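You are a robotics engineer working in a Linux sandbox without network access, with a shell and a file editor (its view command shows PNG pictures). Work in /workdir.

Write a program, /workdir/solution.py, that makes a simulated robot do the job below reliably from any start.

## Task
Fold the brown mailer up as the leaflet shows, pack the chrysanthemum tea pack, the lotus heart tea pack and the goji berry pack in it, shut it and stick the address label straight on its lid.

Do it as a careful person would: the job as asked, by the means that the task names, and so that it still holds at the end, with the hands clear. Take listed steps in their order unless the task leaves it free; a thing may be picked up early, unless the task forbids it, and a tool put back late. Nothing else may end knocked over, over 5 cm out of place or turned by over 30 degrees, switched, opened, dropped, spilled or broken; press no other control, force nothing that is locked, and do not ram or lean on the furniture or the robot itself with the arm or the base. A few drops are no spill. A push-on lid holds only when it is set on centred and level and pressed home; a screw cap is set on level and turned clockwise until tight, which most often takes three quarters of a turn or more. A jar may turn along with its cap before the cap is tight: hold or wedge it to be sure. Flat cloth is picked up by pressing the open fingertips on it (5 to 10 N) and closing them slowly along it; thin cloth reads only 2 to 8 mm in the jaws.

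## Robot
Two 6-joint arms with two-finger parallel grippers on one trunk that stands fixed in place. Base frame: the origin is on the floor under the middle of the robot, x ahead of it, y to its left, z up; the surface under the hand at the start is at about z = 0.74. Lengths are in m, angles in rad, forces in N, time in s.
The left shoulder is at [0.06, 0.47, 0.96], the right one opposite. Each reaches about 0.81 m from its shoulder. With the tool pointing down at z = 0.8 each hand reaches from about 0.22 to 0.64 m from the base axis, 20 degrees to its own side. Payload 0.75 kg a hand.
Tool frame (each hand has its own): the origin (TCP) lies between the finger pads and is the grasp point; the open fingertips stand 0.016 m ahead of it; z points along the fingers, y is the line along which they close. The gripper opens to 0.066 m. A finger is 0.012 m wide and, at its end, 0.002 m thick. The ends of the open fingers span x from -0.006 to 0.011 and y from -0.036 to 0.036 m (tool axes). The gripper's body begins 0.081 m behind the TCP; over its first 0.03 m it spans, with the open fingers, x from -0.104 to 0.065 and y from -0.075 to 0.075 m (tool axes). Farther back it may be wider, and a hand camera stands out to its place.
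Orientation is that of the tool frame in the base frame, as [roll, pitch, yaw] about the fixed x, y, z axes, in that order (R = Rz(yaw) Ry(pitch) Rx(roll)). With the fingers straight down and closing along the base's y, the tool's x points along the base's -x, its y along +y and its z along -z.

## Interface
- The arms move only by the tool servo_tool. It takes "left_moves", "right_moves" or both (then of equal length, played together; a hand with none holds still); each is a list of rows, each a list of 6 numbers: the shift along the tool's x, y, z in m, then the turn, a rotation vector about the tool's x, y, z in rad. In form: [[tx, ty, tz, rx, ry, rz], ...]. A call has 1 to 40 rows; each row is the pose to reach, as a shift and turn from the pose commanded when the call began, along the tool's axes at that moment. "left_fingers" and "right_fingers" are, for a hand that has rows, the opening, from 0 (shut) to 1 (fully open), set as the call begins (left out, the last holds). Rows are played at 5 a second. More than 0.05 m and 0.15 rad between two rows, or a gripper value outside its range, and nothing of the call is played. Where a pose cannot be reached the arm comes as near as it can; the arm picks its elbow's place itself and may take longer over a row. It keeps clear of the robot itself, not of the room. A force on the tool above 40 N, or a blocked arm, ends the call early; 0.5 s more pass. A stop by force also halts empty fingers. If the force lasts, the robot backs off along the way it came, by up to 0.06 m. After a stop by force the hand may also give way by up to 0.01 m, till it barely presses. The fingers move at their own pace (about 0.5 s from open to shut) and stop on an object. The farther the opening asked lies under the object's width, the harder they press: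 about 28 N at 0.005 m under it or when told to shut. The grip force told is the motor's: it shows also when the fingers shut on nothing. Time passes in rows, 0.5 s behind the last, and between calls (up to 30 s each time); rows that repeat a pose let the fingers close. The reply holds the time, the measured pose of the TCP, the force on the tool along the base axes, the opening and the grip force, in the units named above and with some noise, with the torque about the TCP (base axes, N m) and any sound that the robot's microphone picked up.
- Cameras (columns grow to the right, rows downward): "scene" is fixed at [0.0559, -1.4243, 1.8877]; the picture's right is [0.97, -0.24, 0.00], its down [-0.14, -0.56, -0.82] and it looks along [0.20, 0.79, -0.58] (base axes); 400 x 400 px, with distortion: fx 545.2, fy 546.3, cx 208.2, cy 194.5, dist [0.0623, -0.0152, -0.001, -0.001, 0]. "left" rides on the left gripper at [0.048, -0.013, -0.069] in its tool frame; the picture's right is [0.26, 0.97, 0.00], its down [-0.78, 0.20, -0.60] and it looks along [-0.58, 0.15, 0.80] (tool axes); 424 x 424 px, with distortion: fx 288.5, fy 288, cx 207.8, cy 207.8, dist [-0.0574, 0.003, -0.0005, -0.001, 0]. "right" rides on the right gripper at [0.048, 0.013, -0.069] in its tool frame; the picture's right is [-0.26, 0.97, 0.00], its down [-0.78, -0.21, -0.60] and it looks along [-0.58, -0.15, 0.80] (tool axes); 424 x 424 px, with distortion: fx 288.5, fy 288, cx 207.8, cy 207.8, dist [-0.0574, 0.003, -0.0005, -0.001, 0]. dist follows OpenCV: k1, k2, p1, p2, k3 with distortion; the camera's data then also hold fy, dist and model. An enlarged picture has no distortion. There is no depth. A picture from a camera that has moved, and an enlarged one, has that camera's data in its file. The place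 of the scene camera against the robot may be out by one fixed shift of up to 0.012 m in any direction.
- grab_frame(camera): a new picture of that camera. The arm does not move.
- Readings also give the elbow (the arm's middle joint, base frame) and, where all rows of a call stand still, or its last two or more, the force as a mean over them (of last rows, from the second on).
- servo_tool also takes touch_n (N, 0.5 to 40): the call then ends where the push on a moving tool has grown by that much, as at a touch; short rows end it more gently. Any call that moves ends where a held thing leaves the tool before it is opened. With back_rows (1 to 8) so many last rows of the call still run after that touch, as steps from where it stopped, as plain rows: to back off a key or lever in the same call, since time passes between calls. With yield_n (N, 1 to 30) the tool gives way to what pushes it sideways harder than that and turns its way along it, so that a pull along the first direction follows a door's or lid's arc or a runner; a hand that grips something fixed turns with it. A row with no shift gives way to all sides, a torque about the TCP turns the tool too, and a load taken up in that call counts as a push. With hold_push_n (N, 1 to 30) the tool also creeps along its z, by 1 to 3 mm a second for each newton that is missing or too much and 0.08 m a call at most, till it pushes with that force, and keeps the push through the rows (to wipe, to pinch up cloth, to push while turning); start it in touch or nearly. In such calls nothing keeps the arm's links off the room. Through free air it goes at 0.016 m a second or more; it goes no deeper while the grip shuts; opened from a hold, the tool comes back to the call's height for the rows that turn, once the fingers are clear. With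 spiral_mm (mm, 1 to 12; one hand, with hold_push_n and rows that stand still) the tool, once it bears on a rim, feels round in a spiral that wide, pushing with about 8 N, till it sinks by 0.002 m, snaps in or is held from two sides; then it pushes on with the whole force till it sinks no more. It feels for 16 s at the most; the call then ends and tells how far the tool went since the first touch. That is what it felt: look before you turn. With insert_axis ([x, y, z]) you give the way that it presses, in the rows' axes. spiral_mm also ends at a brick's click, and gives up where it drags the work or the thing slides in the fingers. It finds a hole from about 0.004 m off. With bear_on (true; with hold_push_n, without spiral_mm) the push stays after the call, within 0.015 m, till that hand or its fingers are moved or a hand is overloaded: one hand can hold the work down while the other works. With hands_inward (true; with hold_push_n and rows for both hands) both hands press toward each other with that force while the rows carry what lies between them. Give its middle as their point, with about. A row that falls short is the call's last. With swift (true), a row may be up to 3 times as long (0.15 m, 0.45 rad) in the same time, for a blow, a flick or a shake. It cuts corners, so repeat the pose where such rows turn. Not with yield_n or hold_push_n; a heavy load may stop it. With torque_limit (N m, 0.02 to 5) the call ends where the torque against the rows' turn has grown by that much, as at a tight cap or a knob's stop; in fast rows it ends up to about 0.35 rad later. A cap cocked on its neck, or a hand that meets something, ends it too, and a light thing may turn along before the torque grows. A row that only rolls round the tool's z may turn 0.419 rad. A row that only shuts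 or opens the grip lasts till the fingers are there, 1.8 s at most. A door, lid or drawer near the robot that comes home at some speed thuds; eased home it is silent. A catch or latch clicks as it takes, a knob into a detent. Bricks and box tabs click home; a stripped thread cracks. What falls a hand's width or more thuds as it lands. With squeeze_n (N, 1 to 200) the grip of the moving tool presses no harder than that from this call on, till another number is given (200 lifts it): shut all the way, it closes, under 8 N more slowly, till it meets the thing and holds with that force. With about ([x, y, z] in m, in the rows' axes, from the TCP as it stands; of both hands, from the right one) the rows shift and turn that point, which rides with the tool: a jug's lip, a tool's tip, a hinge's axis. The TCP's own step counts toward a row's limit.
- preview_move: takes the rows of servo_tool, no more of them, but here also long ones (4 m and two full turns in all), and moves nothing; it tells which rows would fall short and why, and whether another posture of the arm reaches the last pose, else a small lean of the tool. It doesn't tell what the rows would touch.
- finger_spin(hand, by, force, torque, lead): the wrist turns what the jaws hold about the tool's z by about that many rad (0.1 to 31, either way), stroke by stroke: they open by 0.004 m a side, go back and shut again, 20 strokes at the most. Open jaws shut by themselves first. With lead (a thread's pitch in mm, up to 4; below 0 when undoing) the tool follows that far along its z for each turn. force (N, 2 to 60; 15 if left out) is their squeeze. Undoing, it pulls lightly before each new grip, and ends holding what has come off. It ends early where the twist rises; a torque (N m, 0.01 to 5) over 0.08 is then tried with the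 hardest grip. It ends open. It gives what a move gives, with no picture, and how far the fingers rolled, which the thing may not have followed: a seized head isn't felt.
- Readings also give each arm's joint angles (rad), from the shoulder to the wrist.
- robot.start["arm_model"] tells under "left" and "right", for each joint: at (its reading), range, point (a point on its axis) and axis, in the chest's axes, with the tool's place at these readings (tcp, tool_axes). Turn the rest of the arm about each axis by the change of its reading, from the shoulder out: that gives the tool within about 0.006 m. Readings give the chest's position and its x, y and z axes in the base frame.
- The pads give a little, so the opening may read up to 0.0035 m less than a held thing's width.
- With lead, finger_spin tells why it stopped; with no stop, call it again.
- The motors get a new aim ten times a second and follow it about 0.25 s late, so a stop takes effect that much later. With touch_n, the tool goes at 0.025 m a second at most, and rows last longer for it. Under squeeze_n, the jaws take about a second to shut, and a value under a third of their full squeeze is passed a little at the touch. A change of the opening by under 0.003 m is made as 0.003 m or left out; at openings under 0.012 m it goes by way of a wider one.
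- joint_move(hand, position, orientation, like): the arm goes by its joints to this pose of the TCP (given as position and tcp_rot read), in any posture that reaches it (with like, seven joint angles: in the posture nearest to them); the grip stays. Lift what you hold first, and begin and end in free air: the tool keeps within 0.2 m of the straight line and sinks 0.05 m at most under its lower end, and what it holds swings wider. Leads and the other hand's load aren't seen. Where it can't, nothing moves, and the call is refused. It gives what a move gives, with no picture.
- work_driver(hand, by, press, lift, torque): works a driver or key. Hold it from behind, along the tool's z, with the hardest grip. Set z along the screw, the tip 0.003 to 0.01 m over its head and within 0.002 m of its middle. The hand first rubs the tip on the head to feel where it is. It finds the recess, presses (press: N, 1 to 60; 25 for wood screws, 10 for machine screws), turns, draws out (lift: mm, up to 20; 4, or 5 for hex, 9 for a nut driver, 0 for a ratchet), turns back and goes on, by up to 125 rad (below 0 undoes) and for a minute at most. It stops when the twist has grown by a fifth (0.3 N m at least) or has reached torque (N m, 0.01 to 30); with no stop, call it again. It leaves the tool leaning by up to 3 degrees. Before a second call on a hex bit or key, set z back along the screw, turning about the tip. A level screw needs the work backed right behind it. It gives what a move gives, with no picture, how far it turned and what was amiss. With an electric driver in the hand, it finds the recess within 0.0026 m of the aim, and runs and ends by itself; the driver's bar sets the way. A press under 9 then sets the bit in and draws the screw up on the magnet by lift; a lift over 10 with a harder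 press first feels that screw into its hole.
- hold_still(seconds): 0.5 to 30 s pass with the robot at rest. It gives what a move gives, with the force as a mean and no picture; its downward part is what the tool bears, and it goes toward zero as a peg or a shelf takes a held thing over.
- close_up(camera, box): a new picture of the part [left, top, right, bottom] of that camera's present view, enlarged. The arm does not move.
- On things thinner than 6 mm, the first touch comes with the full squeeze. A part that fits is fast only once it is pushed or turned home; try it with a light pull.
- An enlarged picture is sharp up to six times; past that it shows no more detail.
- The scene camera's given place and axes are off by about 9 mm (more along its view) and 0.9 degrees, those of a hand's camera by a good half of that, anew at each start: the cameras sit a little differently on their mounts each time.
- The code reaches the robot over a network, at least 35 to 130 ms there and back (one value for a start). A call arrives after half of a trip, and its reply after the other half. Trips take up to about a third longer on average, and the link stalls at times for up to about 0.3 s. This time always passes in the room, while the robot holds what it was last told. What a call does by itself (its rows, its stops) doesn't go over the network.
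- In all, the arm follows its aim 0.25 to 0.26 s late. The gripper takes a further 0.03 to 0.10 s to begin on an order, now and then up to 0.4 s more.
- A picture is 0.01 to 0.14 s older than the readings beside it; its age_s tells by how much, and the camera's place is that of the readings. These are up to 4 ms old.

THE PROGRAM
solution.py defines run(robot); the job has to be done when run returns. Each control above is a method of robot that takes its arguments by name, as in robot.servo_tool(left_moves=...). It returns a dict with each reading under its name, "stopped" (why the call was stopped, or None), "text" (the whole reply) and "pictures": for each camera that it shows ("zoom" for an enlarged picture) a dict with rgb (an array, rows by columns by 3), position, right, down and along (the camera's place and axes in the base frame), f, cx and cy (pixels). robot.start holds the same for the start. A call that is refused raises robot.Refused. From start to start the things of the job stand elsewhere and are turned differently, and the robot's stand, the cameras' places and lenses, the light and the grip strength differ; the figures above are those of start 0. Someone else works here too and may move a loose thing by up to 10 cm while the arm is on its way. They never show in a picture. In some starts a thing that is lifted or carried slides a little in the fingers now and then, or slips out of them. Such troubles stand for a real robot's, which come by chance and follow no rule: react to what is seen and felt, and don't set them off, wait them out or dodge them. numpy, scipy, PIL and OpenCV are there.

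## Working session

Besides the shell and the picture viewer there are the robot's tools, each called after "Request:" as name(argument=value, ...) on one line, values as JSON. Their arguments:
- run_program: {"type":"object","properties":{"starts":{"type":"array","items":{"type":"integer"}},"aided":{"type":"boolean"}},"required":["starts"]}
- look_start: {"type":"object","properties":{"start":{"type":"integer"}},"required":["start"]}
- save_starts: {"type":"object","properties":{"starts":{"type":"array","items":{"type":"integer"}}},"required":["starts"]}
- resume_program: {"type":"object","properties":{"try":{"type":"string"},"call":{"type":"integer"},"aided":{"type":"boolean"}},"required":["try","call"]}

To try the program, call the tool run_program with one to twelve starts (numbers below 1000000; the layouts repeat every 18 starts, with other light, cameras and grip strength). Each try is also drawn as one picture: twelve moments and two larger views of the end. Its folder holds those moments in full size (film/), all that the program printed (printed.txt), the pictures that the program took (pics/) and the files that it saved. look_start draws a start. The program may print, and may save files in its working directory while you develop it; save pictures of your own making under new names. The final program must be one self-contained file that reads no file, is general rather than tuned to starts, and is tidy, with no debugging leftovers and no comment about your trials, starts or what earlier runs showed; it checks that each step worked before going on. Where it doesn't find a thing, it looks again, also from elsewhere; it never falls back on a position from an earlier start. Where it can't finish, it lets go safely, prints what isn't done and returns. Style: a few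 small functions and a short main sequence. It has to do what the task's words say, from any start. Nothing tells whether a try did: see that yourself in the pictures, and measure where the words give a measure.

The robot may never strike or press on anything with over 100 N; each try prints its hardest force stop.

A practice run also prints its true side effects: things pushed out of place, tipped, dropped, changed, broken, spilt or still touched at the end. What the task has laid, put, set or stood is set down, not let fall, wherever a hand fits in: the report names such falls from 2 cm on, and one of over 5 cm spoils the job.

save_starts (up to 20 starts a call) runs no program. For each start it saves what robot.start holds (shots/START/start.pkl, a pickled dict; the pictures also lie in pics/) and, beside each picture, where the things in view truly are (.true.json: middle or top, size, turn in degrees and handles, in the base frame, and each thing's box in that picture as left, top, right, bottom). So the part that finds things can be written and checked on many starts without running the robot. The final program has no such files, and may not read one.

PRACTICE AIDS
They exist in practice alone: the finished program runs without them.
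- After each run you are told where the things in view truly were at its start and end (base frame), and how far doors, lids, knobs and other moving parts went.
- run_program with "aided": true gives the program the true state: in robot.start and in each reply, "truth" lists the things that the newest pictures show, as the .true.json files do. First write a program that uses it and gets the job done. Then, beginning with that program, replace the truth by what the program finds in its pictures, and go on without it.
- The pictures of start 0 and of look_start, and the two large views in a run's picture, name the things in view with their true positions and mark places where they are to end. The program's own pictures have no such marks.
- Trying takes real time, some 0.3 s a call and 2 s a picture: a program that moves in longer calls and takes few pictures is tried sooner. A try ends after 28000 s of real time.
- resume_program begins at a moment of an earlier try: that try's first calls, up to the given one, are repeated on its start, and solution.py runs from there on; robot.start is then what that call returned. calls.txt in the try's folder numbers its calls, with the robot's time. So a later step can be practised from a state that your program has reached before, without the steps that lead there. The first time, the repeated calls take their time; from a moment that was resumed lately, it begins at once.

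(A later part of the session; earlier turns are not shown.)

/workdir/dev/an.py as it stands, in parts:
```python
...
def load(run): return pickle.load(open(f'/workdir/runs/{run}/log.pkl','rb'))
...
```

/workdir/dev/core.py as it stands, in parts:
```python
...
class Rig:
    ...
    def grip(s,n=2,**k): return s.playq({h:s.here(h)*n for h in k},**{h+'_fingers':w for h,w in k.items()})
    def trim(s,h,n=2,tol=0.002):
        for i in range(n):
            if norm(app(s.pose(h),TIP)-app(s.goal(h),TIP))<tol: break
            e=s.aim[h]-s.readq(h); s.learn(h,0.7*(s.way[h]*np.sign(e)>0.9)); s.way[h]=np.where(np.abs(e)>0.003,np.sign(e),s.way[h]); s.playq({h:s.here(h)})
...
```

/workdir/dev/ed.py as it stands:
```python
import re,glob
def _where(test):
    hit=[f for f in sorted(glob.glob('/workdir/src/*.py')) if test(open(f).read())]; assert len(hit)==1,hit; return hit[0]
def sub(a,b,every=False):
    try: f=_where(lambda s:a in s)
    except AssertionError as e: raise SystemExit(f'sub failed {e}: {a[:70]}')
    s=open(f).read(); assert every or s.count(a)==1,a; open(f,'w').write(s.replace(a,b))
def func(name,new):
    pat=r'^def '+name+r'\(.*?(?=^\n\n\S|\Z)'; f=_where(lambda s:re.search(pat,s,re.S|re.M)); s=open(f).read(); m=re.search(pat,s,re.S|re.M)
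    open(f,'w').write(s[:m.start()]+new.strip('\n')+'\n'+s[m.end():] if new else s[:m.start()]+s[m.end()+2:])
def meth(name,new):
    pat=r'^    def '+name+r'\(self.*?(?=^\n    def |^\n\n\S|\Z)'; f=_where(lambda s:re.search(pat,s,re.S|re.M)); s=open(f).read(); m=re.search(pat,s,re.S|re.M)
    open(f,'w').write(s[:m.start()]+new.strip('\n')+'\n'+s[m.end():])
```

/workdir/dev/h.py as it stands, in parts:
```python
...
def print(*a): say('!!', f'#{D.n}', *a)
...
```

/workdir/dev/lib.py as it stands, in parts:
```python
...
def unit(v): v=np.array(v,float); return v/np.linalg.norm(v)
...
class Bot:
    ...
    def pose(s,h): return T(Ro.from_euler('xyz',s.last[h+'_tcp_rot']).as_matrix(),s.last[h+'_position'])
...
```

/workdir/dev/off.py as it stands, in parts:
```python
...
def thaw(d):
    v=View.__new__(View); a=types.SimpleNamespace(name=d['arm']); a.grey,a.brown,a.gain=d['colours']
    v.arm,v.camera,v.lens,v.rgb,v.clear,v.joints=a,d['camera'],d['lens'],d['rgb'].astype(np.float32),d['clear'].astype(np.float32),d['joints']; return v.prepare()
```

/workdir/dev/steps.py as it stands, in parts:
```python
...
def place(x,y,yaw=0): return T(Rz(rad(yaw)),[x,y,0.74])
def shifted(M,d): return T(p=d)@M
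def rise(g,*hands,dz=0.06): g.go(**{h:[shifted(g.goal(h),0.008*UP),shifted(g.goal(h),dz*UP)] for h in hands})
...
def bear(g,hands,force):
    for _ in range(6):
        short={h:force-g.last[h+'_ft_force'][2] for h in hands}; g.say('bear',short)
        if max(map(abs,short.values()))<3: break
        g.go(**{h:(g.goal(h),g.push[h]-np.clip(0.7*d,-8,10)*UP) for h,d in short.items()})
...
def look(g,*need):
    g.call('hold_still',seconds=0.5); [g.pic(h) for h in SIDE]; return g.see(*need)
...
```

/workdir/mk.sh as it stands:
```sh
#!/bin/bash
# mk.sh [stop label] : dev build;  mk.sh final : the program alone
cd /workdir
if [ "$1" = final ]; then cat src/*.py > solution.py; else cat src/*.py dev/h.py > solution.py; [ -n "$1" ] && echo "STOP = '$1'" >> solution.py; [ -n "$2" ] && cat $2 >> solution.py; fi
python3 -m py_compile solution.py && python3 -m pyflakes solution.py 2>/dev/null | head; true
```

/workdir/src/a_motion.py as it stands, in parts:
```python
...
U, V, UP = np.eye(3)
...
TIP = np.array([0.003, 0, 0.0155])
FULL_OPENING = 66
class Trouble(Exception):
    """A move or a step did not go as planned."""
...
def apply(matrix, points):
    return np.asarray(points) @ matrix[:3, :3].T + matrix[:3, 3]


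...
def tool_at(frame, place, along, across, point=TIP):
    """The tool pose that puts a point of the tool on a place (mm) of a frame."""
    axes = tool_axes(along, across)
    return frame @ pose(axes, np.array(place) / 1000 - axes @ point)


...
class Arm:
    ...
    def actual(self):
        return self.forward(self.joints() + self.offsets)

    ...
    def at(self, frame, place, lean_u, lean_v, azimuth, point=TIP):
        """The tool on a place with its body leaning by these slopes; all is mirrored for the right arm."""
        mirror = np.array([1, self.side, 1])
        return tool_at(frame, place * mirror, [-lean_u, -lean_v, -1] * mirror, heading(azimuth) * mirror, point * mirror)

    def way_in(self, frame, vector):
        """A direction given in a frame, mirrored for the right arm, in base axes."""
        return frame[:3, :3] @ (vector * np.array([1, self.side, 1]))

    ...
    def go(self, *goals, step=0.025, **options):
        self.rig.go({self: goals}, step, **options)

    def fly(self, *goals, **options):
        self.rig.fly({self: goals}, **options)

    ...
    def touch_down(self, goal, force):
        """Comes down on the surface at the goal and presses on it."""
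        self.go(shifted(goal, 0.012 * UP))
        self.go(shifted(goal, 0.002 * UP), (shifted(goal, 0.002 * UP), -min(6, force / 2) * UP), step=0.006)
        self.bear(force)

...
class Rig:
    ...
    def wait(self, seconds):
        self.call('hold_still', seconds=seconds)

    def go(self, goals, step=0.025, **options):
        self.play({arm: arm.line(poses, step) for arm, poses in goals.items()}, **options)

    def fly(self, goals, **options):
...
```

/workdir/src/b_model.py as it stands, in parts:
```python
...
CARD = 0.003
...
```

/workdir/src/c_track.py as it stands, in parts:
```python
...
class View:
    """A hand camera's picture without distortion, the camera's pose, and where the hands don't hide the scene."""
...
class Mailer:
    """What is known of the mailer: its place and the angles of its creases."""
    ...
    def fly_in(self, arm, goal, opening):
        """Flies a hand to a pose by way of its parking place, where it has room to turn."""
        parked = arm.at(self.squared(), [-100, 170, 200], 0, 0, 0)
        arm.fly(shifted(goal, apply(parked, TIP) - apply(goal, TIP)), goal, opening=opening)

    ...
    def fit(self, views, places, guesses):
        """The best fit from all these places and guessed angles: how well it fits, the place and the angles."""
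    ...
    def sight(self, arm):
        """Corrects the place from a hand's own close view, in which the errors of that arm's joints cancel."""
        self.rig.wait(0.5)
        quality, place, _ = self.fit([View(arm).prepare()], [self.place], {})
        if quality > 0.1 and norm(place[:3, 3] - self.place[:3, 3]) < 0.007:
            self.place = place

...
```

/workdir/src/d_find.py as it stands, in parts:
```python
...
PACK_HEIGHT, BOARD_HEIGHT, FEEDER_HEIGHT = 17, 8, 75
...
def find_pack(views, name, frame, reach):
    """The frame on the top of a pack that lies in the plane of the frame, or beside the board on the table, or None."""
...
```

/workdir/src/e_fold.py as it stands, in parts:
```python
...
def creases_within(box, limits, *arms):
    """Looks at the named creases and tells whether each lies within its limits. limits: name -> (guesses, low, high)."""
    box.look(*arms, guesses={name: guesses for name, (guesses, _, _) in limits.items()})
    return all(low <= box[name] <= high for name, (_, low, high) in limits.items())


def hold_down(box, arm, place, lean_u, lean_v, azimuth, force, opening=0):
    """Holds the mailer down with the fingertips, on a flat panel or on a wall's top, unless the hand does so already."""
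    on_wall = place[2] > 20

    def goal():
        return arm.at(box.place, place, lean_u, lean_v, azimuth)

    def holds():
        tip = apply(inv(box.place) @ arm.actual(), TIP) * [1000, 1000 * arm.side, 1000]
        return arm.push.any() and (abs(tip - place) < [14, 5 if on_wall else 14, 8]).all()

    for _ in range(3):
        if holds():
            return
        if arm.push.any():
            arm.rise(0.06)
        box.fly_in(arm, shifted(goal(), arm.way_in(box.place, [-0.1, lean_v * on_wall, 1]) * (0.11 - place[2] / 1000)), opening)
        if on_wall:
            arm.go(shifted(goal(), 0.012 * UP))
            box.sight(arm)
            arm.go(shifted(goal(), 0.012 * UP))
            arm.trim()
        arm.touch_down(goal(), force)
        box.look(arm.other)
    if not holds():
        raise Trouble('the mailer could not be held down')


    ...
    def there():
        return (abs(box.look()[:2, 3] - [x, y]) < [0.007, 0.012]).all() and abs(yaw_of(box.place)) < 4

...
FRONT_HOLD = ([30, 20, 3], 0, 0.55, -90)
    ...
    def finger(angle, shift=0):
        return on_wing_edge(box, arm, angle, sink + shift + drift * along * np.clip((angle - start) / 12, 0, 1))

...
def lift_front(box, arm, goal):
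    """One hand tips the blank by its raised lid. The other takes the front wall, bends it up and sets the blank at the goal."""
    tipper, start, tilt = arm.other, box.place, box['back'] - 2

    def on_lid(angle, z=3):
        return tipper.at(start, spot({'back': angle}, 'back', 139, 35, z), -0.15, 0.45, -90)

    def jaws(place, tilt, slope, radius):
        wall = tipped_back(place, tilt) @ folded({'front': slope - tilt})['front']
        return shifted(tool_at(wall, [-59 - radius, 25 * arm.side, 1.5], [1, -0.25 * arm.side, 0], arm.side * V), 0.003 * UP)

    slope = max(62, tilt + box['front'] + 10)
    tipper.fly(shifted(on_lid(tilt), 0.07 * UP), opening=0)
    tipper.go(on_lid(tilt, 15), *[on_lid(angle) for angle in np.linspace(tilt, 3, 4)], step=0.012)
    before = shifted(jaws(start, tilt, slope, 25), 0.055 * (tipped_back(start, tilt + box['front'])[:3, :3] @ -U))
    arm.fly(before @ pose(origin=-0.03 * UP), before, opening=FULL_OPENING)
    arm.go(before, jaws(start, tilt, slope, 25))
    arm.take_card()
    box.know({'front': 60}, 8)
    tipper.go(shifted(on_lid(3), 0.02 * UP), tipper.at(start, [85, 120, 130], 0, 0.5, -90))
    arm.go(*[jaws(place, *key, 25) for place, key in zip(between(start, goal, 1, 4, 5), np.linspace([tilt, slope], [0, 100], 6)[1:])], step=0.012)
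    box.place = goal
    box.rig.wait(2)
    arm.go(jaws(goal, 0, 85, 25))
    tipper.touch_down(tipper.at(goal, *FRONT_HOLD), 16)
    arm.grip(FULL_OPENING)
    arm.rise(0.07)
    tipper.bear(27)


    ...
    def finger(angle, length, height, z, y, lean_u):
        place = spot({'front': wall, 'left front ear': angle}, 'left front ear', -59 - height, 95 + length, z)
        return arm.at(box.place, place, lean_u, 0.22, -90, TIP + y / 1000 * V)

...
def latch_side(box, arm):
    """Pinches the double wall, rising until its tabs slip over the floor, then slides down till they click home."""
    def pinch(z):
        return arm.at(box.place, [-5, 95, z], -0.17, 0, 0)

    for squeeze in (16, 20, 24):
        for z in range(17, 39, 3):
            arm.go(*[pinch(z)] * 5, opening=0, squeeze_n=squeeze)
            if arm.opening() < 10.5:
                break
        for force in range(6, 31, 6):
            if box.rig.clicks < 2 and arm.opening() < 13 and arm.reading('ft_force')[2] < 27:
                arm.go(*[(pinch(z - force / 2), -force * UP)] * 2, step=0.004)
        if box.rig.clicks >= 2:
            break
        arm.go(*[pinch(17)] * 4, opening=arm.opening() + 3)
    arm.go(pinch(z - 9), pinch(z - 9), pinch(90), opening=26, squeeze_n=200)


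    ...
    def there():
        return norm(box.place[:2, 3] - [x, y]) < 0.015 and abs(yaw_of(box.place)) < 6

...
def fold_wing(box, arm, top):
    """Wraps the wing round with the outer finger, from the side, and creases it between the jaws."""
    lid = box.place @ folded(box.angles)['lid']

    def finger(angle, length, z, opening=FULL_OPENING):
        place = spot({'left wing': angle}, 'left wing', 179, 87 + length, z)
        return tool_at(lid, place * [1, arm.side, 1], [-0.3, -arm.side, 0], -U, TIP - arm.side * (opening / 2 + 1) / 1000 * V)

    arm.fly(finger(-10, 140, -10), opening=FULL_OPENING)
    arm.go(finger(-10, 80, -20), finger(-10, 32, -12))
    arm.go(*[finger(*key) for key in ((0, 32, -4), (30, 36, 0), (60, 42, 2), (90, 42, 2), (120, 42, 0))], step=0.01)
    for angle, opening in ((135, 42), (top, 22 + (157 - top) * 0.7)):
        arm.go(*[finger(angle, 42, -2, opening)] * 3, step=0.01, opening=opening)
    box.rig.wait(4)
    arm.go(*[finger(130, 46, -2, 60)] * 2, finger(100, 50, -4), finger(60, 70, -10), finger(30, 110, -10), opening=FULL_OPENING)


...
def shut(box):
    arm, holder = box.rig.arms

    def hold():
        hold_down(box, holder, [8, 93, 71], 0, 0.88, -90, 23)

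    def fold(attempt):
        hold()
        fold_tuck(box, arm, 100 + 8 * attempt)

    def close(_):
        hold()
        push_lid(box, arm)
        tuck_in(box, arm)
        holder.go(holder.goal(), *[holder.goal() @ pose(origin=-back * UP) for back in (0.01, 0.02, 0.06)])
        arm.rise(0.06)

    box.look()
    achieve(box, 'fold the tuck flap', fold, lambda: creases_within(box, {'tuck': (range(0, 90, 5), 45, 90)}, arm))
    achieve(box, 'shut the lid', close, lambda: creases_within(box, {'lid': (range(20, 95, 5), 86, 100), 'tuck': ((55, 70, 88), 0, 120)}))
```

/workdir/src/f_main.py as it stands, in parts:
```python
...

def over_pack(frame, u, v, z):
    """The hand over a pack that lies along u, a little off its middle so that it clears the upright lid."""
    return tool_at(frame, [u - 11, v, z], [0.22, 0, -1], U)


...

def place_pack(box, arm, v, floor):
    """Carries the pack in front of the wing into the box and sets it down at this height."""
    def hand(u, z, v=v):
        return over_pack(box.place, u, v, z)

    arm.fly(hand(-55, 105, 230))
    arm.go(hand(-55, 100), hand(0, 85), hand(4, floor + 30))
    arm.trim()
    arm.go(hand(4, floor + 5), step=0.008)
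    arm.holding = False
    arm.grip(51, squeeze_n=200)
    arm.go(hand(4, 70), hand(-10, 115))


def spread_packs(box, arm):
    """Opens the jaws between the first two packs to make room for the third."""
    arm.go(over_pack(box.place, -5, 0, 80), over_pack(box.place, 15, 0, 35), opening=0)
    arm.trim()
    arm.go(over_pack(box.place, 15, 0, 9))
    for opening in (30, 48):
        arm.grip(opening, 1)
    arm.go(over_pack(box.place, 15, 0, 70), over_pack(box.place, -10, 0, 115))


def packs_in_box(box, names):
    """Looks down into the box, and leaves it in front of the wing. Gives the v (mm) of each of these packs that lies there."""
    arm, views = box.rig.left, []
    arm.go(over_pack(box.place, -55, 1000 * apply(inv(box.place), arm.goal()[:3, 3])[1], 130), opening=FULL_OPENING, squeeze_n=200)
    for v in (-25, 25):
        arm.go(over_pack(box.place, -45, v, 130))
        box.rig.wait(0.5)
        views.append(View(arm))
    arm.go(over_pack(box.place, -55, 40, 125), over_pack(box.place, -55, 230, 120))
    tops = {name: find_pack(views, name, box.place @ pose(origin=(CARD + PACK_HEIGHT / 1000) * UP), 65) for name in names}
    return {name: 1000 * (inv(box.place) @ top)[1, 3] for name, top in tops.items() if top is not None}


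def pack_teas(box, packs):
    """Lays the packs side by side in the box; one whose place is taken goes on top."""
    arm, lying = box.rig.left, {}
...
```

```bash
cd /workdir; cp -r src /tmp/src075; cat > /tmp/e.py <<'E'
from ed import *
func('over_pack','''
def over_pack(frame, u, v, z, lean=0.22):
    """The hand over a pack that lies along u, a little off its middle so that it clears the upright lid."""
    return tool_at(frame, [u - 11, v, z], [lean, 0, -1], U)
''')
func('place_pack','''
def place_pack(box, arm, v, floor):
    """Carries the pack in front of the wing into the box and sets it down at this height."""
    def hand(u, z, v=v):
        return over_pack(box.place, u, v, z)

    arm.fly(hand(-55, 105, 230))
    arm.go(hand(-55, 100), hand(0, 85), hand(1, floor + 30))
    arm.trim()
    arm.go(hand(1, floor + 7), step=0.008)
    arm.holding = False
    arm.grip(49, squeeze_n=200)
    arm.go(hand(1, 70), hand(-10, 115))
''')
func('spread_packs','''
def spread_packs(box, arm):
    """Opens the jaws between the first two packs: wide enough for the third, and leaving room for the wings beside them."""
    def hand(u, z):
        return over_pack(box.place, u, 0, z, 0.1)

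    arm.go(hand(-5, 80), hand(10, 35), opening=0)
    arm.trim()
    arm.go(hand(10, 9))
    for opening in (30, 45):
        arm.grip(opening, 1)
    arm.go(hand(10, 70), over_pack(box.place, -10, 0, 115))
''')
func('packs_in_box','''
def packs_in_box(box, names):
    """Looks down into the box, and leaves it in front of the wing. Gives the v (mm) of each of these packs that lies there."""
    arm, views = box.rig.left, []
    arm.go(over_pack(box.place, -55, 1000 * apply(inv(box.place), arm.goal()[:3, 3])[1], 130), opening=FULL_OPENING, squeeze_n=200)
    box.look(arm.other)
    for v in (25, -25):
        arm.go(over_pack(box.place, -45, v, 130))
        box.rig.wait(0.5)
        views.append(View(arm))
    box.sight(arm)
    arm.go(over_pack(box.place, -55, 40, 125), over_pack(box.place, -55, 230, 120))
    tops = {name: find_pack(views, name, box.place @ pose(origin=(CARD + PACK_HEIGHT / 1000) * UP), 65) for name in names}
    return {name: 1000 * (inv(box.place) @ top)[1, 3] for name, top in tops.items() if top is not None}
''')
sub('''            box.look(arm.other)
            taken = any(abs(other - v) < 47 for other in lying.values())''','''            taken = any(abs(other - v) < 46 for other in lying.values())''')
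sub("lambda: creases_within(box, {'lid': (range(20, 95, 5), 86, 100), 'tuck'","lambda: creases_within(box, {'lid': (range(22, 98, 5), 87, 100), 'tuck'")
sub("arm.go(*[finger(130, 46, -2, 60)] * 2, finger(100, 50, -4), finger(60, 70, -10), finger(30, 110, -10), opening=FULL_OPENING)",
    "arm.go(*[finger(130, 42, -2)] * 2, finger(100, 40, -2), finger(60, 44, -4), finger(25, 110, -10), opening=FULL_OPENING)")
sub('''                arm.go(*[(pinch(z - force / 2), -force * UP)] * 2, step=0.004)
        if box.rig.clicks >= 2:''','''                arm.go(*[(pinch(z - force / 2), -force * UP)] * 2, step=0.004)
        arm.go(pinch(z - 7))
        if box.rig.clicks >= 2:''')
sub("arm.go(pinch(z - 9), pinch(z - 9), pinch(90), opening=26, squeeze_n=200)","arm.go(pinch(z - 7), pinch(z - 7), pinch(90), opening=26, squeeze_n=200)")
sub('''    tipper.touch_down(tipper.at(goal, *FRONT_HOLD), 16)
    arm.grip(FULL_OPENING)
    arm.rise(0.07)
    tipper.bear(27)
''','''    tipper.go(shifted(tipper.at(goal, *FRONT_HOLD), 0.012 * UP))
    arm.grip(FULL_OPENING)
    arm.rise(0.07)
    tipper.touch_down(tipper.at(goal, *FRONT_HOLD), 27)
''')
func('hold_down','''
def land_exactly(arm, goal):
    """Sets the fingertip down lightly, again and again, until it stands within a mm of the goal across its width."""
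    aim, across = goal, unit(goal[:3, 0] * [1, 1, 0])
    for _ in range(4):
        arm.touch_down(aim, 6)
        error = (apply(arm.actual(), TIP) - apply(goal, TIP)) @ across
        if abs(error) < 0.001:
            return
        aim = shifted(aim, -0.8 * np.clip(error, -0.004, 0.004) * across)


def hold_down(box, arm, place, lean_u, lean_v, azimuth, force, opening=0):
    """Holds the mailer down with the fingertips, on a flat panel or on a wall's top, unless the hand does so already."""
    on_wall = place[2] > 20

    def goal():
        return arm.at(box.place, place, lean_u, lean_v, azimuth)

    def holds():
        tip = apply(inv(box.place) @ arm.actual(), TIP) * [1000, 1000 * arm.side, 1000]
        return arm.push.any() and (abs(tip - place) < [14, 6 if on_wall else 14, 8]).all()

    for _ in range(3):
        if holds():
            return
        if arm.push.any():
            arm.rise(0.06)
        box.fly_in(arm, shifted(goal(), arm.way_in(box.place, [-0.1, lean_v * on_wall, 1]) * (0.11 - place[2] / 1000)), opening)
        if on_wall:
            arm.go(shifted(goal(), 0.012 * UP))
            box.sight(arm)
            land_exactly(arm, goal())
            arm.bear(force)
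        else:
            arm.touch_down(goal(), force)
        box.look(arm.other)
    if not holds():
        raise Trouble('the mailer could not be held down')
''')
sub("hold_down(box, holder, [8, 93, 71], 0, 0.88, -90, 23)","hold_down(box, holder, [8, 94.5, 71], 0, 0.88, -90, 23)")
E
PYTHONPATH=$PYTHONPATH:dev python3 /tmp/e.py && ./mk.sh; grep -h 'touch_down<hold_down r.* 7[0-9]\]' -A3 runs/07[45]*/trace.txt | cut -c1-80 | head -40; cat dev/refit.py | head -30
```

```text
571 touch_down<hold_down r[ 10 -93 71] F[ 0 -1 5] w0 box[-1 1 0]
572 bear<touch_down r[ 10 -93 71] F[ 2 3 13] w0 box[-1 1 0]
573 bear<touch_down r[ 10 -94 71] F[ 2 3 22] w0 box[-1 1 0]
574 park<look l[-101 171 199] F[-2 4 -1] w66 box[-1 1 0]
--
549 touch_down<hold_down r[ 9 -94 71] F[1 0 4] w0 box[-0 -0 1]
550 bear<touch_down r[ 9 -95 70] F[ 2 0 18] w0 box[-0 -0 1]
551 bear<touch_down r[ 9 -94 70] F[ 2 1 19] w0 box[-0 -0 1]
552 bear<touch_down r[ 9 -95 70] F[-1 1 26] w0 box[-0 -0 1]
--
622 touch_down<hold_down r[ 9 -94 70] F[-1 0 4] w0 box[-1 0 0]
623 bear<touch_down r[ 9 -94 68] F[ 1 -1 14] w0 box[-1 0 0]
624 bear<touch_down r[ 9 -94 68] F[ 0 0 20] w0 box[-1 0 0]
625 bear<touch_down r[ 9 -94 68] F[ 1 -1 23] w0 box[-1 0 0]
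--
666 touch_down<hold_down r[ 6 -93 70] F[-1 -1 3] w0 box[-1 1 -0]
667 bear<touch_down r[ 6 -93 69] F[ 0 1 12] w0 box[-1 1 -0]
668 bear<touch_down r[ 6 -93 69] F[-2 2 22] w0 box[-1 1 -0]
669 park<look l[-97 171 200] F[ 3 -5 1] w66 box[-1 1 -0]
--
591 touch_down<hold_down r[ 7 -94 71] F[-1 1 7] w0 box[-1 -1 1]
592 bear<touch_down r[ 7 -94 71] F[ 0 0 16] w0 box[-1 -1 1]
593 bear<touch_down r[ 8 -94 71] F[ 0 1 22] w0 box[-1 -1 1]
594 park<look l[-98 170 204] F[-1 2 0] w66 box[-1 -1 1]
--
545 touch_down<hold_down r[ 8 -93 71] F[0 0 8] w0 box[-2 1 1]
546 bear<touch_down r[ 8 -93 71] F[ 1 1 18] w0 box[-2 1 1]
547 bear<touch_down r[ 8 -93 71] F[ 0 2 22] w0 box[-2 1 1]
548 park<look l[-103 167 201] F[-1 3 -2] w66 box[-2 1 1]
--
567 touch_down<hold_down r[ 6 -94 71] F[ 0 -1 11] w0 box[-2 1 0]
568 bear<touch_down r[ 6 -94 70] F[ 1 1 18] w0 box[-2 1 0]
569 bear<touch_down r[ 6 -94 70] F[ 0 3 18] w0 box[-2 1 0]
570 bear<touch_down r[ 6 -94 70] F[-1 1 22] w0 box[-2 1 0]
--
557 touch_down<hold_down r[ 7 -94 72] F[0 0 8] w0 box[1 -0 0]
558 bear<touch_down r[ 8 -94 71] F[ 1 0 16] w0 box[1 -0 0]
559 bear<touch_down r[ 8 -94 71] F[-1 0 21] w0 box[1 -0 0]
560 park<look l[-100 170 202] F[-1 3 0] w66 box[1 -0 0]
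--
"""re-runs Mailer.fit on the logged looks with guesses; prints outliers and error statistics"""
exec(open('/workdir/dev/off.py').read())
import collections,os
cv2.setNumThreads(1)
def one(p):
    L=pickle.load(open(p,'rb'))
    if not L['guesses']: return []
    b=Mailer(None,L['place']); b.angles,b.play=L['angles'],L['play']; t=time.process_time()
    q,B,A=b.fit([thaw(v) for v in L['views']],[b.place],L['guesses']); t=time.process_time()-t
    return [(p.split('start')[1].replace('/look_','#')[:-4],n.replace('left ','').replace('right ',''),L['true'][1].get(n),L['fit'][1][n],A[n],q,t) for n in L['guesses']]
if __name__=='__main__':
    from multiprocessing import Pool
    F=[p for r in sys.argv[1].split(',') for p in sorted(glob.glob(f'/workdir/runs/{r}_start*/look_*.pkl'))]
    R=[r for rs in Pool(os.cpu_count()).map(one,F,8) for r in rs]; pickle.dump(R,open('/tmp/refit.pkl','wb'))
    E=collections.defaultdict(list)
    for w,n,t,o,a,q,c in R:
        if t is not None: E[n].append((o-t,a-t))
    for n,e in E.items(): e=np.array(e); print(n,len(e),'old rms %.1f >4:%d'%(np.sqrt((e[:,0]**2).mean()),(abs(e[:,0])>4).sum()),'new rms %.1f >4:%d'%(np.sqrt((e[:,1]**2).mean()),(abs(e[:,1])>4).sum()),end=' | ')
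    print('\ncpu max',max(r[-1] for r in R)); print(' '.join(f'{w} {n} {t if t is None else round(t)}:{o:.0f}>{a:.0f};' for w,n,t,o,a,q,c in R if abs(o-a)>3 and n not in('top','inner')))
```

```bash
cd /workdir; cat > /tmp/e.py <<'E'
from ed import *
func('packs_in_box','''
def packs_in_box(box, names):
    """Looks down into the box, and leaves it in front of the wing. Gives the v (mm) of each of these packs that lies there."""
    arm = box.rig.left
    in_front = over_pack(box.place, -55, 1000 * apply(inv(box.place), arm.goal()[:3, 3])[1], 130)
    arm.go(in_front, over_pack(box.place, -45, 25, 130), opening=FULL_OPENING, squeeze_n=200)
    box.look(arm.other)
    views = [View(arm)]
    arm.go(over_pack(box.place, -45, -25, 130))
    box.sight(arm)
    views.append(View(arm))
    arm.go(over_pack(box.place, -55, 40, 125), over_pack(box.place, -55, 230, 120))
    tops = {name: find_pack(views, name, box.place @ pose(origin=(CARD + PACK_HEIGHT / 1000) * UP), 65) for name in names}
    return {name: 1000 * (inv(box.place) @ top)[1, 3] for name, top in tops.items() if top is not None}
''')
sub('''    arm.rise(0.07)
    tipper.touch_down(tipper.at(goal, *FRONT_HOLD), 27)
''','''    tipper.touch_down(tipper.at(goal, *FRONT_HOLD), 27)
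    arm.rise(0.07)
''')
E
PYTHONPATH=$PYTHONPATH:dev python3 /tmp/e.py && ./mk.sh
cat > /tmp/t.py <<'E'
import sys; sys.path.insert(0,'/workdir/dev')
from off import *
from multiprocessing import Pool
cv2.setNumThreads(1)
def one(f):
    L=pickle.load(open(f,'rb'))
    if 'lid' not in L['guesses'] or 'tuck' not in L['guesses']: return None
    b=Mailer(None,L['place']); b.angles,b.play=L['angles'],L['play']
    q,B,A=b.fit([thaw(v) for v in L['views']],[b.place],{'lid':range(22,98,5),'tuck':(55,70,88)})
    return f"{f[14:-4]} {L['fit'][1]['lid']:.0f}>{A['lid']:.1f} q{q:.2f};"
fs=sorted(glob.glob('runs/07[45]_start*/look_0[5-7]*.pkl'))
with Pool(8) as p: print(*[r for r in p.map(one,fs) if r])
E
OMP_NUM_THREADS=1 python3 /tmp/t.py
```

```text
10/look_0607 90>90.4 q0.32; 18/look_0586 90>90.1 q0.31; 19/look_0659 84>91.1 q0.26; 19/look_0690 90>90.9 q0.27; 22/look_0627 90>89.8 q0.31; 23/look_0581 90>89.7 q0.33; 24/look_0635 90>90.6 q0.31; 25/look_0604 90>90.2 q0.30; 26/look_0593 90>89.8 q0.31; 27/look_0633 90>90.7 q0.29; 30/look_0601 90>89.9 q0.29; 31/look_0582 90>89.7 q0.30; 34/look_0582 86>91.3 q0.26; 34/look_0611 90>92.0 q0.27; 108/look_0584 79>79.2 q0.31; 108/look_0612 78>77.8 q0.29; 108/look_0645 79>83.0 q-0.05; 109/look_0666 85>91.3 q0.29; 109/look_0696 90>89.6 q0.30; 110/look_0584 90>90.0 q0.32; 111/look_0581 90>89.8 q0.31; 117/look_0626 91>90.4 q0.32; 118/look_0596 90>90.2 q0.29; 119/look_0586 85>90.0 q0.31; 119/look_0616 89>89.4 q0.32; 122/look_0577 47>46.4 q0.29; 122/look_0622 90>90.9 q0.30; 123/look_0580 80>80.4 q0.31; 123/look_0612 85>89.8 q0.30; 123/look_0643 90>89.9 q0.31; 124/look_0586 80>80.4 q0.24; 124/look_0616 90>90.7 q0.25; 125/look_0578 91>90.6 q0.22;
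```

```bash
cd /workdir; ls; wc -l src/*; cat mk.sh; cat lg.sh; ls runs | tail -15
```

```text
__pycache__
dev
f.sh
geo.py
last.sh
lg.sh
mk.sh
mont.py
pics
runs
shots
solution.py
src
start0
  385 src/a_motion.py
  101 src/b_model.py
  253 src/c_track.py
  216 src/d_find.py
  628 src/e_fold.py
  239 src/f_main.py
 1822 total
#!/bin/bash
# mk.sh [stop label] : dev build;  mk.sh final : the program alone
cd /workdir
if [ "$1" = final ]; then cat src/*.py > solution.py; else cat src/*.py dev/h.py > solution.py; [ -n "$1" ] && echo "STOP = '$1'" >> solution.py; [ -n "$2" ] && cat $2 >> solution.py; fi
python3 -m py_compile solution.py && python3 -m pyflakes solution.py 2>/dev/null | head; true
#!/bin/bash
# lg.sh RUN [from-pattern] : compact logs; plain looks are dropped unless odd
for d in /workdir/runs/$1_start*; do echo "== ${d##*start}"; python3 - $d/log.txt "$2" <<'P'
import sys,re
L=open(sys.argv[1]).read().splitlines(); on=not sys.argv[2]; out=''
for l in L:
    if sys.argv[2] and re.search(sys.argv[2],l): on=True
    if not on and not l.startswith('!!'): continue
    if re.match(r'\w+ @',l) or l.startswith('cal '): continue
    m=re.match(r'  #(\d+) q(\S+) mv\[(.*?)\] err(?:\[(.*?)\])? (.*) F(\d+)(.*)',l)
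    if m:
        n,q,mv,er,a,F,c=m.groups(); big=lambda s,k:s and max(abs(int(x)) for x in s.split())>k
        t=(f' q{q}' if float(q)<.2 else '')+(f' mv[{mv}]' if big(mv,9) else '')+(f' err[{er}]' if big(er,3) else '')+(' '+a if a else '')+(f' F{F}' if int(F)>33 else '')+c
        if t: out+=f' #{n}{t};'
    elif l.startswith('  '): out+=l[1:]
    else: out+='\n'+re.sub(r' t\d+$','',l).replace(' the ',' ').replace(' (the readings are from after stop); commanded pose is now measured one','')[:200]
print(out.strip().replace('-0','0'))
P
done
074_start30
074_start31
074_start34
075_start108
075_start109
075_start110
075_start111
075_start114
075_start117
075_start118
075_start119
075_start122
075_start123
075_start124
075_start125
```

Request:
run_program(starts=[108,114,122,123,124,200,201,202,203,205,207,209], aided=true)

```text
start 108: the program ran to its end; ended at 1092 s after 681 calls; force stops 0; side effects: none; picture: runs/076_start108/film.png
truly, at the start (base frame, m): brown mailer middle [0.306, -0.049, 0.741], turned -76.0 degrees; chrysanthemum tea pack middle [0.338, 0.32, 0.756], turned -82.0 degrees; brown mailer inside top [0.309, -0.048, 0.743], turned -76.0 degrees; lotus heart tea pack middle [0.426, 0.327, 0.756], turned -89.0 degrees; goji berry pack middle [0.514, 0.334, 0.756], turned -83.0 degrees; address label middle [0.323, -0.41, 0.815], turned -99.0 degrees; brown mailer back wall middle [0.394, -0.026, 0.741], turned to -0.0 degrees (shut 90.0, open 0.0); brown mailer right back ear middle [0.423, -0.144, 0.741], turned to 0.0 degrees (shut 90.0, open 0.0); brown mailer right outer wall middle [0.338, -0.176, 0.741], turned to 0.0 degrees (shut 90.0, open 0.0); brown mailer front wall middle [0.217, -0.072, 0.741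], turned to 0.0 degrees (shut 90.0, open 0.0); brown mailer lid middle [0.481, -0.004, 0.741], turned to -0.0 degrees (shut 90.0, open 0.0); brown mailer left back ear middle [0.363, 0.091, 0.741], turned to 0.0 degrees (shut 90.0, open 0.0); brown mailer right wall top middle [0.347, -0.21, 0.741], turned to -0.0 degrees (shut 90.0, open 0.0); brown mailer left outer wall middle [0.273, 0.078, 0.741], turned to 0.0 degrees (shut 90.0, open 0.0); brown mailer right lid wing middle [0.509, -0.111, 0.741], turned to 0.0 degrees (shut 90.0, open 0.0); brown mailer right front ear middle [0.248, -0.189, 0.741], turned to -0.0 degrees (shut 90.0, open 0.0)
truly, at the end (base frame, m): address label middle [0.323, -0.41, 0.815], turned -99.0 degrees; brown mailer left wall top middle [0.314, 0.095, 0.806], turned to 92.2 degrees (shut 90.0, open 0.0); brown mailer right wall top middle [0.329, -0.094, 0.806], turned to 90.8 degrees (shut 90.0, open 0.0); brown mailer left lid wing middle [0.316, 0.088, 0.78], turned to 89.1 degrees (shut 90.0, open 0.0); brown mailer left outer wall middle [0.314, 0.099, 0.774], turned to 89.6 degrees (shut 90.0, open 0.0); brown mailer right lid wing middle [0.329, -0.086, 0.78], turned to 91.1 degrees (shut 90.0, open 0.0); brown mailer right outer wall middle [0.329, -0.098, 0.774], turned to 89.6 degrees (shut 90.0, open 0.0); brown mailer left inner wall middle [0.315, 0.092, 0.774], turned to 87.1 degrees (shut 90.0, open 0.0); brown mailer right inner wall middle [0.329, -0.091, 0.774], turned to 88.6 degrees (shut 90.0, open 0.0); brown mailer lid middle [0.322, 0.001, 0.804], turned to 91.1 degrees (shut 90.0, open 0.0); brown mailer front wall middle [0.262, -0.004, 0.774], turned to 89.2 degrees (shut 90.0, open 0.0); brown mailer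 back wall middle [0.38, 0.005, 0.774], turned to 91.2 degrees (shut 90.0, open 0.0); label feeder middle [0.363, -0.416, 0.777], turned -99.0 degrees; tea board middle [0.426, 0.327, 0.744], turned -85.0 degrees
truly, parts that move: brown mailer back wall turns from 90 (shut) to 0 (open) degrees: -0 at the start, -0 to 153.6 on the way, 91.2 at the end; brown mailer right back ear turns from 90 (shut) to 0 (open) degrees: 0 at the start, -45.9 to 163.8 on the way, 90 at the end; brown mailer right outer wall turns from 90 (shut) to 0 (open) degrees: 0 at the start, 0 to 90.4 on the way, 89.6 at the end; brown mailer front wall turns from 90 (shut) to 0 (open) degrees: 0 at the start, 0 to 146.3 on the way, 89.2 at the end; brown mailer lid turns from 90 (shut) to 0 (open) degrees: -0 at the start, -2.3 to 91.2 on the way, 91.1 at the end; brown mailer left back ear turns from 90 (shut) to 0 (open) degrees: 0 at the start, -45.9 to 160.4 on the way, 89.5 at the end; brown mailer right wall top turns from 90 (shut) to 0 (open) degrees: -0 at the start, -0.2 to 99.2 on the way, 90.8 at the end; brown mailer left outer wall turns from 90 (shut) to 0 (open) degrees: 0 at the start, -0.2 to 90.4 on the way, 89.6 at the end

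start 114: the program ran to its end; ended at 1156 s after 703 calls; force stops 0; side effects: none; picture: runs/076_start114/film.png
truly, at the start (base frame, m): brown mailer middle [0.312, 0.101, 0.741], turned -96.0 degrees; chrysanthemum tea pack middle [0.397, 0.464, 0.756], turned -88.0 degrees; brown mailer inside top [0.316, 0.1, 0.743], turned -96.0 degrees; lotus heart tea pack middle [0.485, 0.462, 0.756], turned -95.0 degrees; goji berry pack middle [0.573, 0.46, 0.756], turned -89.0 degrees; address label middle [0.339, -0.233, 0.815], turned -108.0 degrees; brown mailer right outer wall middle [0.299, -0.03, 0.741], turned to 0.0 degrees (shut 90.0, open 0.0); brown mailer right front ear middle [0.21, -0.011, 0.741], turned to -0.0 degrees (shut 90.0, open 0.0); brown mailer right wall top middle [0.295, -0.065, 0.741], turned to -0.0 degrees (shut 90.0, open 0.0); brown mailer front wall middle [0.221, 0.11, 0.741], turned to 0.0 degrees (shut 90.0, open 0.0); brown mailer right back ear middle [0.389, -0.029, 0.741], turned to 0.0 degrees (shut 90.0, open 0.0); brown mailer right inner wall middle [0.292, -0.101, 0.741], turned to -0.0 degrees (shut 90.0, open 0.0); brown mailer back wall middle [0.403, 0.091, 0.741], turned to -0.0 degrees (shut 90.0, open 0.0); brown mailer right lid wing middle [0.482, -0.028, 0.741], turned to 0.0 degrees (shut 90.0, open 0.0); brown mailer left outer wall middle [0.325, 0.231, 0.741], turned to 0.0 degrees (shut 90.0, open 0.0); brown mailer left front ear middle [0.234, 0.23, 0.741], turned to -0.0 degrees (shut 90.0, open 0.0)
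truly, at the end (base frame, m): address label middle [0.307, 0.053, 0.806], turned -81.0 degrees; brown mailer left wall top middle [0.299, 0.174, 0.807], turned to 89.8 degrees (shut 90.0, open 0.0); brown mailer right wall top middle [0.312, -0.016, 0.806], turned to 91.3 degrees (shut 90.0, open 0.0); brown mailer left outer wall middle [0.299, 0.178, 0.774], turned to 89.6 degrees (shut 90.0, open 0.0); brown mailer left lid wing middle [0.301, 0.165, 0.78], turned to 92.1 degrees (shut 90.0, open 0.0); brown mailer left inner wall middle [0.299, 0.171, 0.775], turned to 89.6 degrees (shut 90.0, open 0.0); brown mailer right outer wall middle [0.313, -0.019, 0.774], turned to 89.6 degrees (shut 90.0, open 0.0); brown mailer right lid wing middle [0.313, -0.004, 0.78], turned to 97.6 degrees (shut 90.0, open 0.0); brown mailer right inner wall middle [0.312, -0.012, 0.774], turned to 88.1 degrees (shut 90.0, open 0.0); brown mailer lid middle [0.306, 0.079, 0.804], turned to 91.5 degrees (shut 90.0, open 0.0); brown mailer front wall middle [0.247, 0.075, 0.774], turned to 89.4 degrees (shut 90.0, open 0.0); brown mailer tuck flap middle [0.25, 0.076, 0.773], turned to 88.1 degrees (shut 90.0, open 0.0); label feeder middle [0.38, -0.239, 0.777], turned -108.0 degrees; brown mailer back wall middle [0.364, 0.083, 0.774], turned to 90.8 degrees (shut 90.0, open 0.0); tea board middle [0.485, 0.462, 0.744], turned -91.0 degrees
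truly, parts that move: brown mailer right outer wall turns from 90 (shut) to 0 (open) degrees: 0 at the start, 0 to 90.4 on the way, 89.6 at the end; brown mailer right front ear turns from 90 (shut) to 0 (open) degrees: -0 at the start, -20.8 to 158 on the way, 89.5 at the end; brown mailer right wall top turns from 90 (shut) to 0 (open) degrees: -0 at the start, -0.1 to 99.3 on the way, 91.3 at the end; brown mailer front wall turns from 90 (shut) to 0 (open) degrees: 0 at the start, 0 to 144.1 on the way, 89.4 at the end; brown mailer right back ear turns from 90 (shut) to 0 (open) degrees: 0 at the start, -36.7 to 163.1 on the way, 90 at the end; brown mailer right inner wall turns from 90 (shut) to 0 (open) degrees: -0 at the start, -0 to 108.1 on the way, 88.1 at the end; brown mailer back wall turns from 90 (shut) to 0 (open) degrees: -0 at the start, -0 to 150.6 on the way, 90.8 at the end; brown mailer right lid wing turns from 90 (shut) to 0 (open) degrees: 0 at the start, -1.4 to 166.4 on the way, 97.6 at the end

start 122: the program ran to its end; ended at 1074 s after 664 calls; force stops 0; side effects: none; picture: runs/076_start122/film.png
truly, at the start (base frame, m): brown mailer middle [0.298, -0.014, 0.741], turned -102.0 degrees; chrysanthemum tea pack middle [0.44, 0.478, 0.756], turned -162.0 degrees; brown mailer inside top [0.302, -0.015, 0.743], turned -102.0 degrees; lotus heart tea pack middle [0.463, 0.393, 0.756], turned -169.0 degrees; goji berry pack middle [0.486, 0.308, 0.756], turned -163.0 degrees; address label middle [0.322, -0.411, 0.815], turned -72.0 degrees; brown mailer back wall middle [0.388, -0.033, 0.741], turned to -0.0 degrees (shut 90.0, open 0.0); tea board middle [0.463, 0.393, 0.744], turned -165.0 degrees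; brown mailer left inner wall middle [0.341, 0.184, 0.742], turned to -0.0 degrees (shut 90.0, open 0.0); brown mailer right back ear middle [0.36, -0.151, 0.741], turned to 0.0 degrees (shut 90.0, open 0.0); brown mailer lid middle [0.475, -0.053, 0.741], turned to -0.0 degrees (shut 90.0, open 0.0); brown mailer left back ear middle [0.412, 0.085, 0.741], turned to 0.0 degrees (shut 90.0, open 0.0); brown mailer right outer wall middle [0.27, -0.142, 0.741], turned to 0.0 degrees (shut 90.0, open 0.0); brown mailer left wall top middle [0.334, 0.149, 0.742], turned to -0.0 degrees (shut 90.0, open 0.0); brown mailer left outer wall middle [0.326, 0.114, 0.741], turned to 0.0 degrees (shut 90.0, open 0.0); brown mailer front wall middle [0.209, 0.006, 0.741], turned to 0.0 degrees (shut 90.0, open 0.0)
truly, at the end (base frame, m): address label middle [0.331, -0.02, 0.806], turned -87.0 degrees; brown mailer left wall top middle [0.327, 0.095, 0.806], turned to 91.2 degrees (shut 90.0, open 0.0); brown mailer right wall top middle [0.336, -0.095, 0.806], turned to 92.0 degrees (shut 90.0, open 0.0); brown mailer left outer wall middle [0.327, 0.098, 0.774], turned to 89.6 degrees (shut 90.0, open 0.0); brown mailer left lid wing middle [0.328, 0.086, 0.78], turned to 91.9 degrees (shut 90.0, open 0.0); brown mailer left inner wall middle [0.327, 0.091, 0.774], turned to 88.1 degrees (shut 90.0, open 0.0); brown mailer right outer wall middle [0.336, -0.099, 0.774], turned to 89.6 degrees (shut 90.0, open 0.0); brown mailer right lid wing middle [0.336, -0.086, 0.78], turned to 92.7 degrees (shut 90.0, open 0.0); brown mailer right inner wall middle [0.336, -0.092, 0.774], turned to 87.4 degrees (shut 90.0, open 0.0); brown mailer lid middle [0.332, 0.0, 0.804], turned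 to 91.3 degrees (shut 90.0, open 0.0); brown mailer front wall middle [0.272, -0.003, 0.774], turned to 89.4 degrees (shut 90.0, open 0.0); brown mailer back wall middle [0.39, 0.002, 0.774], turned to 91.0 degrees (shut 90.0, open 0.0); label feeder middle [0.36, -0.395, 0.777], turned -74.0 degrees; tea board middle [0.463, 0.393, 0.744], turned -165.0 degrees
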